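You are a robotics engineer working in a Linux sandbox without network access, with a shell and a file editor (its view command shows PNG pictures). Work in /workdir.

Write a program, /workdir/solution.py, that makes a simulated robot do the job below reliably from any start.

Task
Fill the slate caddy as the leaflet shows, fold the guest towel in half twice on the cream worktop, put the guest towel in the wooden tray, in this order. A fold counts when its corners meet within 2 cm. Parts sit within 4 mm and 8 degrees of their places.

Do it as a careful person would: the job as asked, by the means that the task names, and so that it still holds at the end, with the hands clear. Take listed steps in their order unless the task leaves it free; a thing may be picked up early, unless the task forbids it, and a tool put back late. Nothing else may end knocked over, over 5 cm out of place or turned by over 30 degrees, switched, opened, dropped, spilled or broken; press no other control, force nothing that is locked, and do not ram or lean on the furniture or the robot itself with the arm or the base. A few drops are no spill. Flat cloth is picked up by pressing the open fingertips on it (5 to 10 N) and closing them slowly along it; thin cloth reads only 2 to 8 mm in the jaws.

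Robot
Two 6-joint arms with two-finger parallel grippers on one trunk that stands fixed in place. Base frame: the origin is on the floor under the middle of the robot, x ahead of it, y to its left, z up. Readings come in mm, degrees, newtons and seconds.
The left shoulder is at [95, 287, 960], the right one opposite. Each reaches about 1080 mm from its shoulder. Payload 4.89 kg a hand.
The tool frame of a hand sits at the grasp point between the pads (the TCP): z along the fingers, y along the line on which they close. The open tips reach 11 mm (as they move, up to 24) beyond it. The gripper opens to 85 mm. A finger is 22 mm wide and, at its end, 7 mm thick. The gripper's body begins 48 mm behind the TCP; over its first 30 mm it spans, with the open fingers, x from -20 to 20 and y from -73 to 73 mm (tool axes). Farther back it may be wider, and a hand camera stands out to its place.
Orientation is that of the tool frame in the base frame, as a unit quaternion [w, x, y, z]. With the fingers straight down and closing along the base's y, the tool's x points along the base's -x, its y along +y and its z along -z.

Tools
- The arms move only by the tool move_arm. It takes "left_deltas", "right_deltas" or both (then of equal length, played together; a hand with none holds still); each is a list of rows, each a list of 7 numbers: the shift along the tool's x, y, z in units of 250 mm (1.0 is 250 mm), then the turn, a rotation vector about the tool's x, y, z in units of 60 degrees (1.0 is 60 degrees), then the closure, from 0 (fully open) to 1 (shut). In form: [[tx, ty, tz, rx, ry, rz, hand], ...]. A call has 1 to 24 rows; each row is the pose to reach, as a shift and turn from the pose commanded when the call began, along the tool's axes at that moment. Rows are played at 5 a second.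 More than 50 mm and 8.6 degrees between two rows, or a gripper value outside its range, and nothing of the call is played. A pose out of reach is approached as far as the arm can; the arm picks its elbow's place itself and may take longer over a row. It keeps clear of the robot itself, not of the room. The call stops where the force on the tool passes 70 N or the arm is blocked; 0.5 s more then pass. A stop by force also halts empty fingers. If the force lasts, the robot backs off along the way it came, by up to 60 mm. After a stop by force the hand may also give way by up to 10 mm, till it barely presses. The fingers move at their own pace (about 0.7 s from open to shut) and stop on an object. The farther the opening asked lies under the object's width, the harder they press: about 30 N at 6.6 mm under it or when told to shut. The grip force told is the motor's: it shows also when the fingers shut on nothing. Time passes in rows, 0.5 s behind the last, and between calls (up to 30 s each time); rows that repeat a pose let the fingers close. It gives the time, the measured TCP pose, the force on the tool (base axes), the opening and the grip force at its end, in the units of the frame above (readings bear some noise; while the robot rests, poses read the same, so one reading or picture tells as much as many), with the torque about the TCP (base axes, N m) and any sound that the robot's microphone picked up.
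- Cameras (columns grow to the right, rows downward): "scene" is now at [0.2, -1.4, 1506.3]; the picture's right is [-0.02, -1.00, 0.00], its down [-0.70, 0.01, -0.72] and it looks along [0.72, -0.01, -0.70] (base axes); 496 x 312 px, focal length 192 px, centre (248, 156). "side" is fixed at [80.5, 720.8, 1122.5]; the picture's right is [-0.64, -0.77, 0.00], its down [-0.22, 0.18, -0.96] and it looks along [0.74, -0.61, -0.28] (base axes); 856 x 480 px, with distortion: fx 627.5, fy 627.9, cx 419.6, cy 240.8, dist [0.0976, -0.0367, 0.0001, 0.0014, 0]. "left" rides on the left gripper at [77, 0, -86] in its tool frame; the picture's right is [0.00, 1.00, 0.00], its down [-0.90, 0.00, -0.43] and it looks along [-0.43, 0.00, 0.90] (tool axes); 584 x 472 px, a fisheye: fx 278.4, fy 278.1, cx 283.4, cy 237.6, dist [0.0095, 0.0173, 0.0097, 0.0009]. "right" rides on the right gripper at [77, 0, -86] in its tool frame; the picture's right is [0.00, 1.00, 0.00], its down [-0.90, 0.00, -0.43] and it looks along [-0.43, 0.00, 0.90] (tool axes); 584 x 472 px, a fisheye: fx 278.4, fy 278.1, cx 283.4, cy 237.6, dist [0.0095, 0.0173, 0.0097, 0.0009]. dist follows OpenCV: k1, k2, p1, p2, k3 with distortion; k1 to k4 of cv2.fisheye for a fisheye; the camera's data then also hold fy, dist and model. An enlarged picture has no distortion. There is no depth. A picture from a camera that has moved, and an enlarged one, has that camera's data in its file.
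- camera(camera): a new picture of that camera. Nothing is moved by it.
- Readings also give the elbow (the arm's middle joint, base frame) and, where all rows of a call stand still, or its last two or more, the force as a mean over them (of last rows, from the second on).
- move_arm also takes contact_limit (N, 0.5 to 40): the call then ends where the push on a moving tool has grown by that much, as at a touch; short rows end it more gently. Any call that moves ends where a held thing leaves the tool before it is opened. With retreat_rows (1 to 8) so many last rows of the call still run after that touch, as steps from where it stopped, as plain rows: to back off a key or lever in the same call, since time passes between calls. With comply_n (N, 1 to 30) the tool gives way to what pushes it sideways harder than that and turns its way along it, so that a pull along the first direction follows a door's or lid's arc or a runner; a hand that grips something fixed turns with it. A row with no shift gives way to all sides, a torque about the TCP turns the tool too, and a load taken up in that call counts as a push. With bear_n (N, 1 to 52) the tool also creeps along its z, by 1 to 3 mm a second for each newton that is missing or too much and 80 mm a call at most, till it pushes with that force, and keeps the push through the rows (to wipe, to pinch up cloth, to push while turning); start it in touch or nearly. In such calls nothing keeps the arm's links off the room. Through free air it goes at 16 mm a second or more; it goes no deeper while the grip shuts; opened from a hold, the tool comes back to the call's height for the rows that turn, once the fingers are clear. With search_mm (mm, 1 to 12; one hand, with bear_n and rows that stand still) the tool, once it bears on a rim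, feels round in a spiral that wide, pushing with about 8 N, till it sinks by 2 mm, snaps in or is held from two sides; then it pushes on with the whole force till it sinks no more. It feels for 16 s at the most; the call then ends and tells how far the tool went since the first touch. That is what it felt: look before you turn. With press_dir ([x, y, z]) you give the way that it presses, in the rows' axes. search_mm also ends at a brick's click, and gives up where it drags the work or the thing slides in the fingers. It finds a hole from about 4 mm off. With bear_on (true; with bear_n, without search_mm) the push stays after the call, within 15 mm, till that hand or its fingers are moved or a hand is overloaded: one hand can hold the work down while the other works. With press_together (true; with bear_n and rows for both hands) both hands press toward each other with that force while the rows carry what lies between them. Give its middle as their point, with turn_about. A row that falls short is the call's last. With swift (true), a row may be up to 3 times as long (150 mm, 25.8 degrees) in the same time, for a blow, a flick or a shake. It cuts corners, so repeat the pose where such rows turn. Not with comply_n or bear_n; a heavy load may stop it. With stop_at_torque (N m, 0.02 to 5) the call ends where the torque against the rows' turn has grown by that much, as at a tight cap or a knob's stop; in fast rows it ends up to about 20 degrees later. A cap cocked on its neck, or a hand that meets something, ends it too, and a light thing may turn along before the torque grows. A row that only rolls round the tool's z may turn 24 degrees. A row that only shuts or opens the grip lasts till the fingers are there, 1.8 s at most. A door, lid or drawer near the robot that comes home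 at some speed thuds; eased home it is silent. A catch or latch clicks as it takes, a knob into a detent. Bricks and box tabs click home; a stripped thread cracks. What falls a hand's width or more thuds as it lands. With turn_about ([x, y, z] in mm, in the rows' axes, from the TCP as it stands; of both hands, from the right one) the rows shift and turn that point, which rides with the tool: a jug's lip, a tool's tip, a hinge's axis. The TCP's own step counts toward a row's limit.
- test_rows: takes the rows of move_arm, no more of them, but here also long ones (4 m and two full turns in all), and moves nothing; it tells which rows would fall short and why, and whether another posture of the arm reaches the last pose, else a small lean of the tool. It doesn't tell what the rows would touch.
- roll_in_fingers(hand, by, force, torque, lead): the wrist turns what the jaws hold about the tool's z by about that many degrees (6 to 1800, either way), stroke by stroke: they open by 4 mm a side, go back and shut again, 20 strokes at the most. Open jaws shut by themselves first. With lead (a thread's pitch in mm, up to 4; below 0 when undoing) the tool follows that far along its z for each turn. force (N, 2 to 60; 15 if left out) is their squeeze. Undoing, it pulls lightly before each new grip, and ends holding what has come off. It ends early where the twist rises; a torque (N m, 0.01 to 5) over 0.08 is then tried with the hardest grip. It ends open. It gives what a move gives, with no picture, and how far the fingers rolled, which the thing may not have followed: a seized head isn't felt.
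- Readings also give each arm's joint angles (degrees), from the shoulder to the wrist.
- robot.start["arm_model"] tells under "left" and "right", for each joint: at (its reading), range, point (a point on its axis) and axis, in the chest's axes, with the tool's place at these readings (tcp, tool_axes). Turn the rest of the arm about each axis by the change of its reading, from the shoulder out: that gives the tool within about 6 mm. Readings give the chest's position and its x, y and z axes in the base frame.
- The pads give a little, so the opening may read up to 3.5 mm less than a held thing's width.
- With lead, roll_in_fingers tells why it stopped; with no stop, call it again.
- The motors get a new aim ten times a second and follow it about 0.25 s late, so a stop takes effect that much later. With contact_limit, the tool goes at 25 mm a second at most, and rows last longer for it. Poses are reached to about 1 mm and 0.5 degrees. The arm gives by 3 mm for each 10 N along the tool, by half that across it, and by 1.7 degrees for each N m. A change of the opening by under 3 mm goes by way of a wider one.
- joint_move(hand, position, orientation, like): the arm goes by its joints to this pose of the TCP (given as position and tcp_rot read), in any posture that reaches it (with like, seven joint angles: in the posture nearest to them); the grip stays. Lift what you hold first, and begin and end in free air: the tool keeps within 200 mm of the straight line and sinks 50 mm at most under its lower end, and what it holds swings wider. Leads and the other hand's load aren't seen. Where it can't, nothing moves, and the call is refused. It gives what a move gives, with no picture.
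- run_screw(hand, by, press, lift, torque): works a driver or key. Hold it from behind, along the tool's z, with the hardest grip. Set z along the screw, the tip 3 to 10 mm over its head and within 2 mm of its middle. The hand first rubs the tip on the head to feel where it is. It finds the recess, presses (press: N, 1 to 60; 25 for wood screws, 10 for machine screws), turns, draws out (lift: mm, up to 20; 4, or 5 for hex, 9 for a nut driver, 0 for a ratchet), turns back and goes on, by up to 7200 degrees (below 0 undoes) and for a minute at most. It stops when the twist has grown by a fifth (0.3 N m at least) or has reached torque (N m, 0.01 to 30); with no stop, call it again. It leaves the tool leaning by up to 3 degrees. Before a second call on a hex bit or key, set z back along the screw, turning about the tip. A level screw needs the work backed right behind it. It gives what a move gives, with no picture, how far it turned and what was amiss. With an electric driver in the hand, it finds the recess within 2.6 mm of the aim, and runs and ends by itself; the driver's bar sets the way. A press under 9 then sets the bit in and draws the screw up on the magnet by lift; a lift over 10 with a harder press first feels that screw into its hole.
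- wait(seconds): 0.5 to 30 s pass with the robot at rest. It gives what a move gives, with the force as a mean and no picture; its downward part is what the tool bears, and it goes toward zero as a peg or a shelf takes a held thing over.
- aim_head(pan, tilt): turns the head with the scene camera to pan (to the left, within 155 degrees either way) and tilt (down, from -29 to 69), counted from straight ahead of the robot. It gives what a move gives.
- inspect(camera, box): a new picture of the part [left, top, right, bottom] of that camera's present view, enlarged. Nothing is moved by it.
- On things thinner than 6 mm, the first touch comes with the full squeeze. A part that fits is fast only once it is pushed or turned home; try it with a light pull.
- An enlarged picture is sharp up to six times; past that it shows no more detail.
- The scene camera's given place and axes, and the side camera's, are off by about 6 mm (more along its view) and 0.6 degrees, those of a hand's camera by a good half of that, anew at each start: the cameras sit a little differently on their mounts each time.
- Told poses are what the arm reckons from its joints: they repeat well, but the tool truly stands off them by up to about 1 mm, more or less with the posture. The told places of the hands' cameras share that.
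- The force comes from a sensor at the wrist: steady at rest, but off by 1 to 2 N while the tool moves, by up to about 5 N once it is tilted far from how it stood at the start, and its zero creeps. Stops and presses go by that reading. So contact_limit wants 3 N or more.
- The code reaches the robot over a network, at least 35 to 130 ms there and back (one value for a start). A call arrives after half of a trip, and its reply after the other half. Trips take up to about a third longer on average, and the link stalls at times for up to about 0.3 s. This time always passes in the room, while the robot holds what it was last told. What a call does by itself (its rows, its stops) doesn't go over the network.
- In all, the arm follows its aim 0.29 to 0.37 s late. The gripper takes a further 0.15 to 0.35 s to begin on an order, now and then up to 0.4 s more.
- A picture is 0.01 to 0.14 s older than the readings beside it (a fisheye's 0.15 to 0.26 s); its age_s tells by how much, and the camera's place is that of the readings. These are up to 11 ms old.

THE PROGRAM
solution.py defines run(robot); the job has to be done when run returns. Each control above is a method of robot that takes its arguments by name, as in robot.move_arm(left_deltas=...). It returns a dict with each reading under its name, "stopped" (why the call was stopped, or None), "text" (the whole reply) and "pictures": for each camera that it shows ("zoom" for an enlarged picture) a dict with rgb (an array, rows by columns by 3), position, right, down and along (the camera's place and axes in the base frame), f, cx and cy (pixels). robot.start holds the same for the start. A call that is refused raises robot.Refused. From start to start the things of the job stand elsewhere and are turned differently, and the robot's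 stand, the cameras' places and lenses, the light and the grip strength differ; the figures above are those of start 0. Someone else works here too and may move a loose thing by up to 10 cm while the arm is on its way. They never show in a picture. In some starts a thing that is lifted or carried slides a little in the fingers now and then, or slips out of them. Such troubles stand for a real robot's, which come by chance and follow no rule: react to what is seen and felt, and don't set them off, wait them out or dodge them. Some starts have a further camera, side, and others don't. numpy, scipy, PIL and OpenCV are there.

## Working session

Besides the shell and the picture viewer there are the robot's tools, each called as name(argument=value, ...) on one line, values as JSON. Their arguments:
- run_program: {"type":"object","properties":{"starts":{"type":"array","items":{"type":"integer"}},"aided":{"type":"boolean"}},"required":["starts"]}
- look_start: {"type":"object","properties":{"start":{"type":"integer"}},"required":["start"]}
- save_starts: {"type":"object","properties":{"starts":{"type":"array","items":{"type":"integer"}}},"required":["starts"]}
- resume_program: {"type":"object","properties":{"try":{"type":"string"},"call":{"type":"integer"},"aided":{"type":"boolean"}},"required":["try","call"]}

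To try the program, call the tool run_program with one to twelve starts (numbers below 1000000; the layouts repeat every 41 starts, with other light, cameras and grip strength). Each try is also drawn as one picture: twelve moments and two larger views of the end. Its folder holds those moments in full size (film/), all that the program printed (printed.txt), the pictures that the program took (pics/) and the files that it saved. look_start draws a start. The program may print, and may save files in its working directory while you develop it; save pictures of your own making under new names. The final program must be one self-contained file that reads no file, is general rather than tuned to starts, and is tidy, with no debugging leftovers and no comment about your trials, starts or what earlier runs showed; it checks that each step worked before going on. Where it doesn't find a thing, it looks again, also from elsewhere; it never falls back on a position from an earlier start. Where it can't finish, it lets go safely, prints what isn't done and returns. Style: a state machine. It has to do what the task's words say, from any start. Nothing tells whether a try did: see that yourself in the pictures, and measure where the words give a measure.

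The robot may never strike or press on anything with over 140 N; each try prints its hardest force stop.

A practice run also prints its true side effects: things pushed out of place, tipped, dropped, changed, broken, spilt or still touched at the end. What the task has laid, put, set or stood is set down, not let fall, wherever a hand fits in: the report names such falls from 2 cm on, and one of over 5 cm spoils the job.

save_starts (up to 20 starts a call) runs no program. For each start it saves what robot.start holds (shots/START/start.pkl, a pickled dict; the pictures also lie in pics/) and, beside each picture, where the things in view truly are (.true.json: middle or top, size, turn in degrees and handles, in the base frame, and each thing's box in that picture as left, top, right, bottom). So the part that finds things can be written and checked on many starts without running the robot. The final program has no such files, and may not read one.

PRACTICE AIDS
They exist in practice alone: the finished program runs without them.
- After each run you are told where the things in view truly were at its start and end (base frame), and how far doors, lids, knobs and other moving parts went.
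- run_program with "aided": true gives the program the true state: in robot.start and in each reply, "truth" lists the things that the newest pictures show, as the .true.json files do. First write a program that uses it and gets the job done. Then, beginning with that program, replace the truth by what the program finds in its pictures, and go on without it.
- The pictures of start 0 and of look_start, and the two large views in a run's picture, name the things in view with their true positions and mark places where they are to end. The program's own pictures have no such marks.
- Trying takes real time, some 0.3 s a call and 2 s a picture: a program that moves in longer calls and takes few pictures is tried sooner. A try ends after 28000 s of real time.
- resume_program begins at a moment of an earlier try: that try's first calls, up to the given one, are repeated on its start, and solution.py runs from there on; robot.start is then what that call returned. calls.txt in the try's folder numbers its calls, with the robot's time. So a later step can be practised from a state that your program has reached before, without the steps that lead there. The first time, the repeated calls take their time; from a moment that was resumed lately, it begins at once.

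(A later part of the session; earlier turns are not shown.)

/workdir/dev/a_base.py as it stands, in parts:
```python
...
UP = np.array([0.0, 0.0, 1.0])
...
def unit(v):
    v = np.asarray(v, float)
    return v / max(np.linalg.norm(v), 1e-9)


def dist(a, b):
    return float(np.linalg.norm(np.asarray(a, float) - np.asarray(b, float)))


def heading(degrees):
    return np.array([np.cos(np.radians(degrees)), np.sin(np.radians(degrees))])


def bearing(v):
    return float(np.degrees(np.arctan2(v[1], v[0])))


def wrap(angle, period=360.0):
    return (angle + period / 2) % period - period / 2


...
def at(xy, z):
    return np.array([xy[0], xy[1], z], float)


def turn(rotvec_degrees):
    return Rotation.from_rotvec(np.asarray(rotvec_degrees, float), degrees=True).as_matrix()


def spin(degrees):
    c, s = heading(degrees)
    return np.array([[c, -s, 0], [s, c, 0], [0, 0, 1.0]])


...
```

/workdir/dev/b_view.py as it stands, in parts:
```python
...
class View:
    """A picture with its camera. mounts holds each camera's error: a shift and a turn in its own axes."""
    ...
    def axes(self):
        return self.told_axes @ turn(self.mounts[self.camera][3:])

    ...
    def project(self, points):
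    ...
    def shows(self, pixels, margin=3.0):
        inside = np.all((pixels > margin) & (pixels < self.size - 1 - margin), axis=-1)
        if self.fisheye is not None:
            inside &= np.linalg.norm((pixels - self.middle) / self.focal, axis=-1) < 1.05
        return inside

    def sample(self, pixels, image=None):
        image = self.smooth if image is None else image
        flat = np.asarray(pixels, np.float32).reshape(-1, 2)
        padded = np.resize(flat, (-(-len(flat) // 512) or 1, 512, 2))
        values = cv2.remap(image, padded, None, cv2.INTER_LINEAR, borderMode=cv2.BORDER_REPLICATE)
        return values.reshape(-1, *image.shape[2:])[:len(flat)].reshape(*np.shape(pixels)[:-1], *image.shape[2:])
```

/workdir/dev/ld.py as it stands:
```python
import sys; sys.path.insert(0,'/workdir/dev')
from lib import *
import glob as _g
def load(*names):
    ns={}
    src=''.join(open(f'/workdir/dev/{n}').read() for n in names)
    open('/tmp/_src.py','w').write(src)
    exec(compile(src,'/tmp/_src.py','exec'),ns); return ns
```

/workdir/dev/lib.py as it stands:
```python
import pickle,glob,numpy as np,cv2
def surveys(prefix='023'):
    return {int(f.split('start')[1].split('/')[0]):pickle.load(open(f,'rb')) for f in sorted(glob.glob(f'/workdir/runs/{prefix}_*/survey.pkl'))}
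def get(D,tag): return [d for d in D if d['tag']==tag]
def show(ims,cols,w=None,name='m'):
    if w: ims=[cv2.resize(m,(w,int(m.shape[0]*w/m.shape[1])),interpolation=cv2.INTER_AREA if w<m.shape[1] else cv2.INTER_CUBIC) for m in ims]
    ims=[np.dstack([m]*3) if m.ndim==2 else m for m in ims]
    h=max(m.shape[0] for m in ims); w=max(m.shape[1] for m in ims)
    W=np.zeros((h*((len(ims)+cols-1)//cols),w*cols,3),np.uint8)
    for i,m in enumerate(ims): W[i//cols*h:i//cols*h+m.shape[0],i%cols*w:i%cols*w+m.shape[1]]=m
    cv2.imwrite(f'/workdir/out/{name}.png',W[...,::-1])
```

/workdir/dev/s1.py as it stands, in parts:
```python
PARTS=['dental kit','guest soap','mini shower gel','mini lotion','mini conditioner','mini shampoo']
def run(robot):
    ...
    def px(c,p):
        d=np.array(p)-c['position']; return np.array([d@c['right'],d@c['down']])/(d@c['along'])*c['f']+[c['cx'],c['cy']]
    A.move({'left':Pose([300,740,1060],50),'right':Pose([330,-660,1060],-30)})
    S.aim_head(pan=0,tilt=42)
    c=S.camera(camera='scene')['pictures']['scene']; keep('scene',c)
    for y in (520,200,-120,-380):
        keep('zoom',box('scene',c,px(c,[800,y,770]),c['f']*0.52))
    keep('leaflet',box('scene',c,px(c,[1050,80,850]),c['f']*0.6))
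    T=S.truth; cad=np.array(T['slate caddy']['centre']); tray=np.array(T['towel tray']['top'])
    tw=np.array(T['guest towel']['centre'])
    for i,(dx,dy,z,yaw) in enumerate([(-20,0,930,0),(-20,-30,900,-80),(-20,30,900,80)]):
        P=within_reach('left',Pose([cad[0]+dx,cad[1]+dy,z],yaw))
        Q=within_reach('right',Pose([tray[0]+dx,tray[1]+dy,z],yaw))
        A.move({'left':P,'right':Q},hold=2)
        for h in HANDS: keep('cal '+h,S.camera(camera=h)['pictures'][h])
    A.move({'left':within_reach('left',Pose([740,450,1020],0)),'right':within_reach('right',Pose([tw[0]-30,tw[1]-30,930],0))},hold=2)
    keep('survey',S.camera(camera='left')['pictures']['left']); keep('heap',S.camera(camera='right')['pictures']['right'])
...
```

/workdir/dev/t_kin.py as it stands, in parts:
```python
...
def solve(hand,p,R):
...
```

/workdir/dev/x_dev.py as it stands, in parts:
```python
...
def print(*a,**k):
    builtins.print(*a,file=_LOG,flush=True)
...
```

View /workdir/out/m.png

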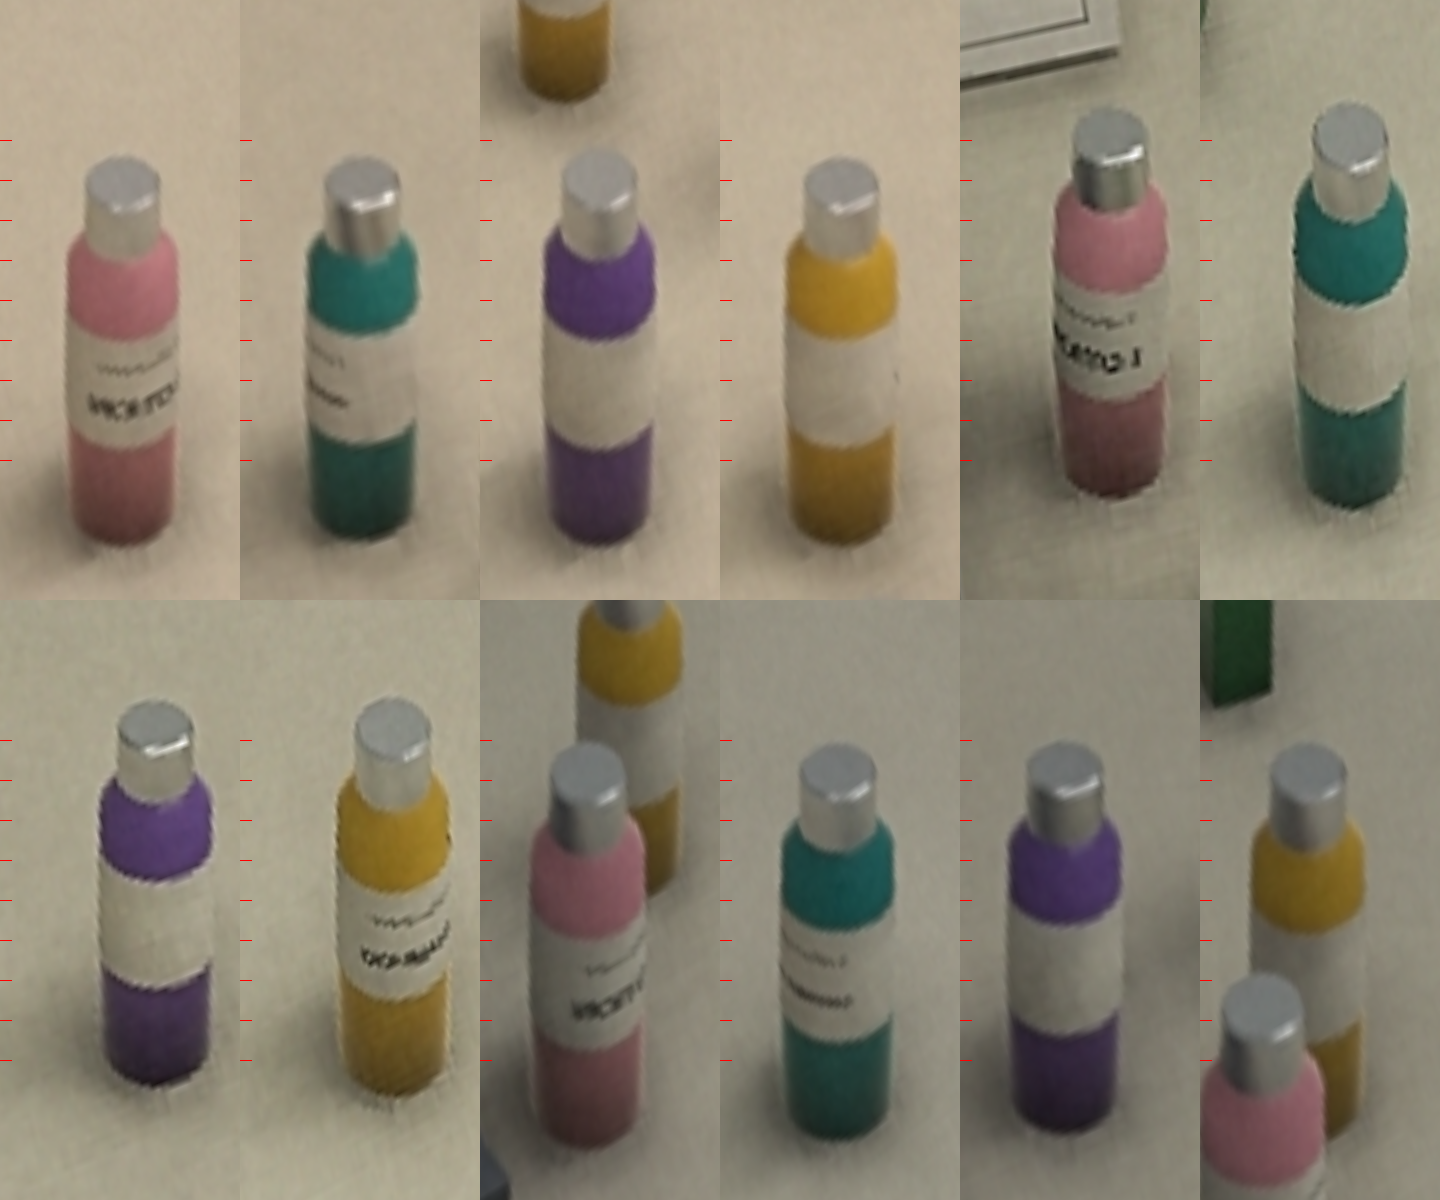

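```bash
cd /workdir
cat > dev/c_shapes.py <<'E'


# ----------------------------------------------------------------------------
# Shapes, and fitting them to the edges in pictures
# ----------------------------------------------------------------------------

TABLE_Z = 740.0


def stroke(a, b, spacing=2.5):
    """Points along a straight edge, each followed by the edge's direction."""
    a, b = np.array(a, float), np.array(b, float)
    count = int(np.clip(dist(a, b) / spacing, 2, 40))
    points = a + (b - a) * np.linspace(0, 1, count + 2)[1:-1, None]
    return np.hstack([points, np.tile(unit(b - a), (count, 1))])


def ring(middle, radius, first=0.0, last=360.0, spacing=3.0):
    """Points along a level arc, each followed by the arc's direction."""
    count = max(2, int(np.radians(last - first) * radius / spacing))
    c, s = heading(first + (last - first) * (np.arange(count) + 0.5) / count)
    return np.column_stack([middle[0] + radius * c, middle[1] + radius * s, np.full(count, middle[2]), -s, c, 0 * c])


class Thing:
    """A box-like thing. p is the middle of its foot, and the columns of R are its own axes."""

    creases = True

    def __init__(self, name, size):
        self.name, self.size = name, np.array(size, float)
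        self.p, self.R = None, np.eye(3)

    def world(self, points):
        return np.asarray(points) @ self.R.T + self.p

    def own(self, points):
        return (np.asarray(points) - self.p) @ self.R

    @property
    def middle(self):
        return self.world([0, 0, self.size[2] / 2])

    @property
    def standing(self):
        return self.R[2, 2] > 0.9

    def stances(self):
        """The ways in which it can rest on the table, as its axes."""
        on_side = turn([0, 90, 0])
        return [np.eye(3), on_side, on_side @ spin(90)]

    def rest(self, xy, R):
        """Puts it on the table with these axes and its middle over xy."""
        self.R = R
        self.p = at(xy, TABLE_Z + np.abs(R[2]) @ self.size / 2) - R[:, 2] * self.size[2] / 2

    def room(self, points):
        """How far these points are outside it."""
        beyond = np.abs(self.own(points) - UP * self.size[2] / 2) - self.size / 2
        return np.linalg.norm(np.maximum(beyond, 0), axis=-1) + np.minimum(beyond.max(axis=-1), 0)

    def hides(self, eye, points):
        """Whether it stands between the eye and each point."""
        half = self.size / 2 + 1.5
        start = self.own(eye) - UP * self.size[2] / 2
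        way = self.own(points) - self.own(eye) + 1e-9
        a, b = (-half - start) / way, (half - start) / way
        enter, leave = np.minimum(a, b).max(axis=-1), np.maximum(a, b).min(axis=-1)
        return (enter < leave) & (enter < 1) & (leave > 0)

    def edges(self, eye):
        """The edges that show from this eye, all in its own axes."""
        half, lift = self.size / 2, UP * self.size[2] / 2
        strokes = []
        for k in range(3):
            i, j = (k + 1) % 3, (k + 2) % 3
            for side_i, side_j in ((-1, -1), (-1, 1), (1, -1), (1, 1)):
                faces = sum(side * (eye - lift)[axis] > half[axis] for side, axis in ((side_i, i), (side_j, j)))
                if faces == 1 or (faces == 2 and self.creases):
                    ends = np.zeros((2, 3))
                    ends[:, i], ends[:, j], ends[:, k] = side_i * half[i], side_j * half[j], (-half[k], half[k])
                    strokes.append(stroke(*(ends + lift)))
        return np.vstack(strokes)


class Bottle(Thing):
    RADIUS, SHOULDER, CAP_RADIUS, CAP_FOOT, LABEL = 14.0, 61.0, 9.2, 68.0, (24.0, 52.0)

    def __init__(self, name):
        super().__init__(name, (2 * self.RADIUS, 2 * self.RADIUS, 81.0))

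    def stances(self):
        return super().stances()[:2]

    def room(self, points):
        own = self.own(points)
        beyond = np.stack([np.linalg.norm(own[..., :2], axis=-1) - self.RADIUS,
                           np.abs(own[..., 2] - self.size[2] / 2) - self.size[2] / 2], axis=-1)
        return np.linalg.norm(np.maximum(beyond, 0), axis=-1) + np.minimum(beyond.max(axis=-1), 0)

    def edges(self, eye):
        facing, off, top = bearing(eye), np.linalg.norm(eye[:2]), self.size[2]
        half = np.degrees(np.arccos(min(1.0, self.RADIUS / off)))
        parts = [ring((0, 0, top), self.CAP_RADIUS)]
        if half > 45:
            parts += [ring((0, 0, z), self.RADIUS, facing - half, facing + half) for z in self.LABEL]
            parts += [ring((0, 0, 0.5), self.FOOT, facing - half, facing + half),
                      ring((0, 0, self.CAP_FOOT), self.CAP_RADIUS, facing - half, facing + half)]
            for side in (heading(facing - half), heading(facing + half)):
                parts += [stroke(at(side * self.RADIUS, low), at(side * self.RADIUS, high))
                          for low, high in ((2, self.LABEL[0]), (self.LABEL[1], self.SHOULDER))]
        else:
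            parts.append(ring((0, 0, self.SHOULDER), self.RADIUS))
        return np.vstack(parts)
    FOOT = 13.5


class Caddy(Thing):
    """Its x runs from the round holes to the slots."""

    creases = False
    HOLES, HOLE_RADIUS = (22.0, -22.0, -66.0, -110.0), 14.75
    SLOTS = ((111.0, 19.5, 31.5), (65.0, 25.5, 47.5))
    FLOOR = 6.0

    def __init__(self):
        super().__init__("caddy", (270.0, 60.0, 26.0))

    def stances(self):
        return [np.eye(3)]

    def edges(self, eye):
        top = self.size[2]
        parts = [super().edges(eye)] + [ring((x, 0, top), self.HOLE_RADIUS) for x in self.HOLES]
        for x, thick, wide in self.SLOTS:
            corners = [(x + a * thick / 2, b * wide / 2, top) for a, b in ((-1, -1), (1, -1), (1, 1), (-1, 1))]
            parts += [stroke(corners[k - 1], corners[k]) for k in range(4)]
        return np.vstack(parts)


class Tray(Thing):
    creases = False

    def __init__(self):
        super().__init__("tray", (270.0, 190.0, 22.0))

    def stances(self):
        return [np.eye(3)]


def normals(view, points, directions):
    along = view.project(points + 0.5 * directions) - view.project(points - 0.5 * directions)
    along /= np.linalg.norm(along, axis=-1, keepdims=True) + 1e-9
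    return np.stack([-along[..., 1], along[..., 0]], axis=-1)


class Match:
    """The picture's edges that lie within reach (pixels) of a thing's edges."""

    def __init__(self, view, thing, reach, screens=()):
        self.view, self.thing = view, thing
        edges = thing.edges(thing.own(view.origin))
        points = thing.world(edges[:, :3])
        pixels = view.project(points)
        open_to_view = view.shows(pixels)
        for screen in screens:
            if screen is not thing and screen.p is not None:
                open_to_view &= ~screen.hides(view.origin, points)
        self.share_in_view = open_to_view.mean()
        self.points = edges[open_to_view, :3]
        pixels = pixels[open_to_view]
        self.normals = normals(view, points[open_to_view], edges[open_to_view, 3:] @ thing.R.T)
        steps = np.arange(-reach - 1.5, reach + 1.51, 0.5)
        sideways = self.normals[:, None, ::-1] * (1, -1)
        profiles = sum(view.sample(pixels[:, None] + steps[:, None] * self.normals[:, None] + k * sideways)
                       for k in (-1.5, 0, 1.5)) / 3
        slopes = np.linalg.norm(profiles[:, 4:] - profiles[:, :-4], axis=2) / (np.linalg.norm(profiles[:, 2:-2], axis=2).mean(axis=1, keepdims=True) + 30)
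        peaks = (slopes[:, 1:-1] >= slopes[:, :-2]) & (slopes[:, 1:-1] >= slopes[:, 2:])
        steps = steps[3:-3]
        best = np.argmax(peaks * np.sqrt(slopes[:, 1:-1]) * np.exp(-0.5 * (steps / reach) ** 2), axis=1)
        rows = np.arange(len(best))
        before, peak, after = (slopes[rows, best + k] for k in range(3))
        offsets = steps[best] + 0.25 * (before - after) / np.minimum(before - 2 * peak + after, -1e-6)
        self.weights = peaks[rows, best] * np.clip((peak - 0.015) / 0.06, 0, 1)
        self.targets = pixels + np.where(self.weights > 0, offsets, 0)[:, None] * self.normals

    def misfit(self):
        return np.sum((self.view.project(self.thing.world(self.points)) - self.targets) * self.normals, axis=1)

    def support(self):
        """The share of the edges in view that the picture bears out."""
        borne_out = (np.abs(self.misfit()) < 1.0) & (self.weights > 0.15)
        return float(borne_out.sum() / max(len(borne_out), 15))


def fit(pairs, place, spread, reaches=(5.0, 3.0, 2.0, 1.5), screens=()):
    """Finds the numbers x for which place(x) lays the things of the (view, thing) pairs on their edges.

    spread tells how large each number is expected to be. Returns the matches.
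    """
    spread = np.asarray(spread, float)
    x = np.zeros(len(spread))

    def misfit(values):
        place(values)
        return np.concatenate([match.misfit() for match in matches])

    for reach in reaches:
        place(x)
        matches = [Match(view, thing, reach, screens) for view, thing in pairs]
        strength = np.concatenate([match.weights for match in matches])
        now = misfit(x)
        slopes = np.column_stack([(misfit(x + 0.01 * step) - now) / 0.01 for step in np.diag(spread)])
        change = np.zeros(len(x))
        for tolerance in reach * np.array([1.0, 0.7, 0.5, 0.35, 0.3, 0.3]):
            weights = strength / (1 + ((now + slopes @ change) / tolerance) ** 2) ** 2
            change = -np.linalg.solve((slopes.T * weights) @ slopes + np.eye(len(x)),
                                      (slopes.T * weights) @ now + x / spread)
        x = x + change * spread
    place(x)
    return matches


def slider(thing):
    """A function that slides the thing from where it rests now by (x, y, turn)."""
    middle, R = thing.middle[:2], thing.R
    return lambda x: thing.rest(middle + x[:2], spin(x[2]) @ R)
E
cat > dev/tcal.py <<'E'
import sys,time; sys.path.insert(0,'/workdir/dev')
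from ld import *
globals().update(load('a_base.py','b_view.py','c_shapes.py'))
NAMES={'dental kit':lambda:Thing('kit',(18,30,85)),'guest soap':lambda:Thing('soap',(24,46,60))}
for n in ('mini shower gel','mini lotion','mini conditioner','mini shampoo'): NAMES[n]=(lambda n=n:Bottle(n))
def things(T):
    o={}
    for n,f in {**NAMES,'slate caddy':Caddy,'wooden tray':Tray}.items():
        t=f(); t.rest(T[n]['centre'][:2],spin(T[n]['yaw']+90)); o[n]=t
    return o
def draw(V,ths,k=2):
    im=cv2.resize(V.rgb,None,fx=k,fy=k,interpolation=cv2.INTER_CUBIC)
    for t in ths:
        if t.p is None: continue
        for u in V.project(t.world(t.edges(t.own(V.origin))[:,:3])):
            if abs(u).max()<3000: cv2.circle(im,tuple(np.round(((u+0.5)*k-0.5)*16).astype(int)),12,(255,0,0),-1,cv2.LINE_AA,4)
    return im
E
cat > /tmp/v4.py <<'E'
import sys; sys.path.insert(0,'/workdir/dev')
from tcal import *
S=surveys(); np.set_printoptions(precision=2,suppress=True,linewidth=200)
for s,D in S.items():
  t0=time.time()
  M={c:np.zeros(6) for c in('scene','left','right')}
  T=D[-1]['truth']; O=things(T); C=O['slate caddy']; p0=C.middle.copy(); y0=bearing(C.R[:,0])
  Vs=[View('left',d['pic'],M) for d in get(D,'cal left')+get(D,'survey')]
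  sl=slider(C)
  def place(x): sl(x[:3]); M['left'][:]=x[3:]
  m=fit([(V,C) for V in Vs],place,[3,3,1]+[4]*3+[.4]*3,reaches=(10,6,3,2,1.5,1.5),screens=O.values())
  print(s,'err',(C.middle-p0)[:2],round(wrap(bearing(C.R[:,0])-y0),2),'mount',M['left'],'sup',np.array([k.support() for k in m]),'rms',np.array([np.median(abs(k.misfit())) for k in m]),round(time.time()-t0,2))
E
python3 /tmp/v4.py
```

```text
0 err [-0.69 -0.23] 0.41 mount [ 0.35 -4.5   4.9  -0.01 -0.04 -0.17] sup [1.   1.   1.   0.99] rms [0.15 0.11 0.09 0.15] 0.14
1 err [1.02 0.15] -0.49 mount [-0.03 -0.9   5.77 -0.07  0.22 -0.38] sup [1.   0.99 1.   0.97] rms [0.15 0.1  0.1  0.25] 0.11
11 err [-0.5  -0.41] -0.21 mount [1.15 0.89 2.12 0.16 0.07 0.16] sup [1.   1.   1.   0.97] rms [0.19 0.15 0.18 0.35] 0.1
17 err [-0.01 -0.22] 0.04 mount [-1.49  0.82 -3.63 -0.15  0.07 -0.07] sup [1.   1.   1.   0.97] rms [0.22 0.14 0.16 0.32] 0.1
22 err [0.34 0.67] 0.51 mount [ 0.24 -0.26 -1.72  0.09  0.12  0.05] sup [1.   0.99 1.   1.  ] rms [0.41 0.15 0.15 0.22] 0.11
25 err [ 1.43 -0.08] -0.14 mount [ 3.87 -1.28 -1.45  0.31 -0.12  0.29] sup [1.   1.   0.99 0.97] rms [0.13 0.13 0.16 0.21] 0.12
31 err [0.96 0.27] -0.45 mount [ 0.1  -2.71  0.32 -0.27  0.01 -0.05] sup [0.97 0.98 0.99 0.94] rms [0.27 0.15 0.16 0.26] 0.12
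33 err [ 0.81 -0.98] -0.46 mount [ 1.09  2.27 -8.6   0.02 -0.15 -0.24] sup [1.   1.   1.   0.76] rms [0.24 0.16 0.19 0.32] 0.11
34 err [ 1.16 -0.92] 0.14 mount [-2.1   2.16  1.26  0.57  0.15 -0.21] sup [0.99 1.   1.   1.  ] rms [0.17 0.1  0.11 0.12] 0.13
40 err [ 0.04 -1.35] -0.01 mount [-1.93 -2.44  2.77  0.29  0.34 -0.03] sup [1.   1.   1.   0.98] rms [0.28 0.16 0.11 0.12] 0.12
5 err [-0.65 -0.83] 0.05 mount [ 4.99 -0.57 -4.43  0.25  0.21  0.01] sup [0.98 1.   1.   0.96] rms [0.28 0.16 0.18 0.25] 0.11
8 err [-0.06  0.53] -0.13 mount [ 2.35 -0.08  5.52  0.21 -0.08 -0.02] sup [1. 1. 1. 1.] rms [0.17 0.12 0.11 0.18] 0.12
```

```bash
cd /workdir && cat > /tmp/v5.py <<'E'
import sys; sys.path.insert(0,'/workdir/dev')
from tcal import *
S=surveys(); np.set_printoptions(precision=2,suppress=True,linewidth=200)
out={}; GC=[];GB=[]
for s,D in S.items():
  M={c:np.zeros(6) for c in('scene','left','right')}
  T=D[-1]['truth']; O=things(T); C=O['slate caddy']; Y=O['wooden tray']; true={n:(t.middle.copy(),bearing(t.R[:,0])) for n,t in O.items()}
  Vs=[View('left',d['pic'],M) for d in get(D,'cal left')+get(D,'survey')]
  Z=[View('scene',d['pic'],M) for d in get(D,'zoom')]
  sl=slider(C)
  def place(x): sl(x[:3]); M['left'][:]=x[3:]
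  fit([(V,C) for V in Vs],place,[3,3,1]+[4]*3+[.4]*3,reaches=(10,6,3,2,1.5,1.5),screens=O.values())
  # geometry
  def place(x):
      Caddy.HOLES=tuple(np.array([22,-22,-66,-110.])+x[:4]); Caddy.HOLE_RADIUS=14.75+x[4]; Caddy.SLOTS=((111+x[5],19.5+x[6],31.5+x[7]),(65+x[8],25.5+x[9],47.5+x[10])); C.size=np.array([270+x[11],60+x[12],26])
  def geo(pairs,place,n):
      x=np.zeros(n)
      for it in range(4):
          place(x); ms=[Match(V,t,2.0,O.values()) for V,t in pairs]
          # nearest-model-point trick: recompute edges with same ordering
          def res(x):
              place(x); r=[]
              for m,ix in zip(ms,idx):
                  e=m.thing.edges(m.thing.own(m.view.origin))[:,:3]
                  j=np.argmin(((e[None]-m.points[:,None])**2).sum(2),1)
                  r.append(m.weights*np.sum((m.view.project(m.thing.world(e[j]))-m.targets)*m.normals,1))
              return np.concatenate(r+[x*0.05])
          idx=ms
          x=least_squares(res,x,loss='cauchy',f_scale=0.4,diff_step=None,max_nfev=5).x
      place(np.zeros(n)); return x
  GC.append(geo([(V,C) for V in Vs[:3]],place,13))
  def place(x): M['scene'][:]=x
  pairs=[(V,t) for V in Z for t in O.values() if V.shows(V.project(t.middle))]
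  m=fit([p for p in pairs if p[1] in(C,Y)],place,[6]*3+[.6]*3,reaches=(22,14,8,4,2),screens=O.values())
  m=fit(pairs,(lambda x,b=M['scene'].copy():place(b+x)),[6]*3+[.6]*3,reaches=(4,2,1.5),screens=O.values())
  print(s,'head',M['scene'],[ (k.thing.name[-5:],round(k.support(),2)) for k in m])
  errs=[]
  for n in NAMES:
      t=O[n]; V=View('left',get(D,n)[0]['pic'],M)
      m=fit([(V,t)],slider(t),[3,3,5 if 'mini' not in n else 1e-3],screens=O.values())
      errs.append([*(t.middle-true[n][0])[:2],wrap(bearing(t.R[:,0])-true[n][1]),m[0].support()])
  print(np.array(errs).ravel())
  B=[n for n in NAMES if 'mini' in n]
  def place(x):
      Bottle.RADIUS=14+x[0]; Bottle.CAP_RADIUS=9.2+x[1]; Bottle.CAP_FOOT=68+x[2]; Bottle.LABEL=(24+x[3],52+x[4]); Bottle.FOOT=13.5+x[5]
      for n in B: O[n].size[2]=81+x[6]
  GB.append(geo([p for p in pairs if p[1].name in B],place,7))
  out[s]=(M,{n:(t.p,t.R) for n,t in O.items()})
pickle.dump(out,open('/workdir/out/cal.pkl','wb'))
print(np.mean(GC,0),np.std(GC,0)); print(np.mean(GB,0),np.std(GB,0))
E
time python3 /tmp/v5.py
```

```text
0 head [-7.71  7.38 -8.51  0.6   0.35  0.47] [('soap', 0.9), ('r gel', 0.77), ('otion', 0.67), ('ioner', 0.67), ('ampoo', 0.78), ('caddy', 1.0), ('kit', 0.97), ('soap', 0.88), ('r gel', 0.75), ('caddy', 1.0), ('kit', 0.98), ('tray', 0.25), ('tray', 0.43)]
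[-0.53  0.5   0.46  0.95 -1.16  0.77  0.08  0.55 -1.21  0.24  0.    0.86 -0.67  0.2  -0.    0.88 -0.01  0.76  0.    0.91 -0.99  0.08 -0.    0.87]
1 head [-2.18 -3.52 -7.4  -0.29  0.28  0.29] [('kit', 0.94), ('r gel', 0.82), ('otion', 0.67), ('ioner', 0.95), ('kit', 0.95), ('soap', 0.9), ('r gel', 0.8), ('otion', 0.71), ('ioner', 0.95), ('ampoo', 0.83), ('caddy', 1.0), ('caddy', 1.0), ('tray', 0.51)]
[ 1.24  0.7   0.19  0.9  -0.5  -1.08 -0.79  0.57  0.05 -0.13  0.    0.84  0.64 -0.43  0.    0.79  0.12  0.48 -0.    0.88  0.74  0.19  0.    0.89]
11 head [ 5.07 -1.79 -4.88 -0.38 -0.18  0.07] [('kit', 0.79), ('soap', 0.95), ('r gel', 0.86), ('otion', 0.68), ('ioner', 0.74), ('ampoo', 0.74), ('kit', 0.79), ('soap', 0.88), ('r gel', 0.84), ('otion', 0.7), ('ioner', 0.74), ('ampoo', 0.73), ('caddy', 1.0), ('caddy', 1.0), ('tray', 0.52)]
[-0.28 -0.42  0.69  0.99 -0.58  0.3  -0.5   0.66 -0.55 -0.22  0.    0.92  0.25 -0.58 -0.    0.89 -0.   -0.26  0.    0.88  1.15 -0.83 -0.    0.86]
17 head [-24.7    9.33  -3.72   0.97   1.15  -1.23] [('kit', 0.23), ('soap', 0.07), ('r gel', 0.16), ('otion', 0.26), ('ioner', 0.21), ('ampoo', 0.38), ('caddy', 0.45), ('kit', 0.21), ('ioner', 0.14), ('ampoo', 0.36), ('caddy', 0.46), ('tray', 0.75), ('tray', 0.74)]
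[-0.57  1.24  1.15  0.96  0.25  0.51  0.12  0.74 -0.68 -0.16  0.    0.88 -0.24  0.35  0.    0.86 -0.01  0.3  -0.    0.76 -0.24  0.85  0.    0.86]
22 head [ -2.61  -4.22 -12.52   0.32   0.11  -0.02] [('kit', 0.9), ('soap', 0.81), ('r gel', 0.84), ('otion', 0.75), ('ioner', 0.78), ('ampoo', 0.82), ('kit', 0.94), ('soap', 0.77), ('r gel', 0.83), ('otion', 0.74), ('ioner', 0.76), ('ampoo', 0.77), ('caddy', 0.99), ('caddy', 0.98), ('tray', 0.66)]
[-0.12  0.86 -0.57  0.98 -0.61  2.07 -0.19  0.61 -0.09  1.08 -0.    0.92  0.15  1.01  0.    0.85 -0.28  1.45 -0.    0.89  0.03  0.92  0.    0.85]
25 head [ 3.14 -2.39  5.36 -0.02  0.17 -0.15] [('kit', 0.96), ('r gel', 0.76), ('otion', 0.7), ('ioner', 0.74), ('ampoo', 0.68), ('kit', 0.98), ('soap', 0.83), ('r gel', 0.76), ('otion', 0.74), ('ioner', 0.75), ('ampoo', 0.7), ('caddy', 1.0), ('soap', 0.79), ('tray', 0.48)]
[ 1.81 -0.59 -0.14  0.93  0.42  0.99  0.48  0.55  0.69  0.15 -0.    0.78  0.43 -0.54  0.    0.8   0.64  0.16  0.    0.82  1.06  0.06 -0.    0.87]
31 head [-2.57  3.61  7.6   0.09  0.45  0.22] [('kit', 0.89), ('r gel', 0.84), ('otion', 0.74), ('ioner', 0.71), ('kit', 0.8), ('soap', 0.77), ('r gel', 0.83), ('ioner', 0.7), ('ampoo', 0.73), ('caddy', 1.0), ('soap', 0.79), ('caddy', 1.0), ('tray', 0.63)]
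[-0.38 -0.08 -0.22  0.92  1.36 -1.39  1.82  0.65 -0.22 -0.01  0.    0.85  0.82 -0.52  0.    0.76  0.84 -0.45  0.    0.77 -0.5  -0.41  0.    0.84]
33 head [-10.15   4.13 -15.02   0.17   0.74  -0.23] [('kit', 0.98), ('soap', 0.79), ('r gel', 0.73), ('ampoo', 0.71), ('kit', 0.95), ('soap', 0.81), ('r gel', 0.73), ('otion', 0.81), ('ioner', 0.76), ('ampoo', 0.75), ('caddy', 0.97), ('otion', 0.86), ('ioner', 0.79), ('tray', 0.46), ('tray', 0.45)]
[ 0.37 -1.05 -1.08  0.97  1.88 -1.68 -0.89  0.66  0.96 -0.36  0.    0.85  0.65 -0.46  0.    0.83 -0.16 -1.06  0.    0.85  1.16 -0.54  0.    0.86]
34 head [-2.29  4.23 14.19  0.43 -0.46  0.15] [('kit', 0.97), ('r gel', 0.83), ('otion', 0.73), ('ioner', 0.68), ('ampoo', 0.72), ('caddy', 1.0), ('soap', 0.65), ('ioner', 0.7), ('caddy', 1.0), ('tray', 0.65), ('tray', 0.59)]
[ 0.17  0.55 -0.08  0.9   0.37 -0.13  0.26  0.52  0.43  0.04  0.    0.91  0.21 -1.08 -0.    0.89  0.74  0.07  0.    0.84  0.28 -0.85 -0.    0.89]
40 head [10.83 -0.12 -3.96 -0.13  0.34 -0.09] [('kit', 0.98), ('soap', 0.56), ('r gel', 0.7), ('otion', 0.68), ('ioner', 0.81), ('ampoo', 0.72), ('caddy', 1.0), ('otion', 0.66), ('caddy', 1.0), ('tray', 0.5), ('tray', 0.49)]
[ 0.88 -1.16  0.43  1.   -0.32 -2.09  0.44  0.53 -0.23 -1.13 -0.    0.92  0.07 -1.9   0.    0.86 -0.14 -1.24 -0.    0.94 -0.18 -0.99  0.    0.85]
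5 head [ 3.57  6.08 -1.57 -0.06 -0.29 -0.21] [('kit', 0.97), ('soap', 0.69), ('r gel', 0.85), ('otion', 0.79), ('ioner', 0.86), ('ampoo', 0.76), ('kit', 0.95), ('soap', 0.71), ('r gel', 0.85), ('ioner', 0.84), ('caddy', 0.98), ('tray', 0.51), ('tray', 0.52)]
[ 0.11 -0.59 -0.05  0.97  0.9  -1.4   5.19  0.53 -0.5  -0.23  0.    0.89 -0.02 -0.25 -0.    0.85 -0.35 -0.35  0.    0.85 -0.47 -0.42  0.    0.89]
8 head [-5.3   9.36  3.49  0.7  -0.25 -0.18] [('kit', 0.89), ('soap', 0.86), ('r gel', 0.64), ('otion', 0.64), ('ioner', 0.97), ('caddy', 1.0), ('kit', 0.87), ('soap', 0.74), ('r gel', 0.62), ('otion', 0.61), ('ampoo', 0.68), ('caddy', 1.0), ('ampoo', 0.75), ('tray', 0.21), ('tray', 0.34)]
[ 0.72  0.26  0.22  0.9  -0.03 -0.06  3.22  0.53  0.13 -0.02 -0.    0.85  0.29  0.2  -0.    0.86  0.15  0.29 -0.    0.88  0.64 -0.11  0.    0.87]
[-0.04 -0.1  -0.15 -0.17 -0.2   0.14 -0.13 -0.14  0.04 -0.05 -0.1  -0.06 -0.  ] [0.05 0.06 0.08 0.06 0.06 0.04 0.16 0.15 0.04 0.09 0.14 0.07 0.05]
[-0.45  0.35 -0.28  1.36 -0.47 -0.98 -0.54] [0.15 0.65 1.19 0.63 0.49 0.53 1.18]
real	0m52.733s
user	1m0.234s
sys	0m0.316s
```

```bash
cd /workdir && cat > /tmp/v6.py <<'E'
import sys; sys.path.insert(0,'/workdir/dev')
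from tcal import *
S=surveys(); cal=pickle.load(open('out/cal.pkl','rb'))
ims=[]
for s in (0,25):
  D=S[s]; M=cal[s][0]; O=things(D[-1]['truth'])
  V=View('scene',get(D,'zoom')[3]['pic'],M); u=V.project(O['wooden tray'].middle).astype(int)
  ims.append(draw(V,[O['wooden tray']],3)[max(0,u[1]*3-330):u[1]*3+330,u[0]*3-400:u[0]*3+400])
  V=View('right',get(D,'heap')[0]['pic'],M); ims.append(draw(V,[O['wooden tray']],3)[100:1000,:800])
show(ims,2)
E
python3 /tmp/v6.py
```

```text
(no output)
```

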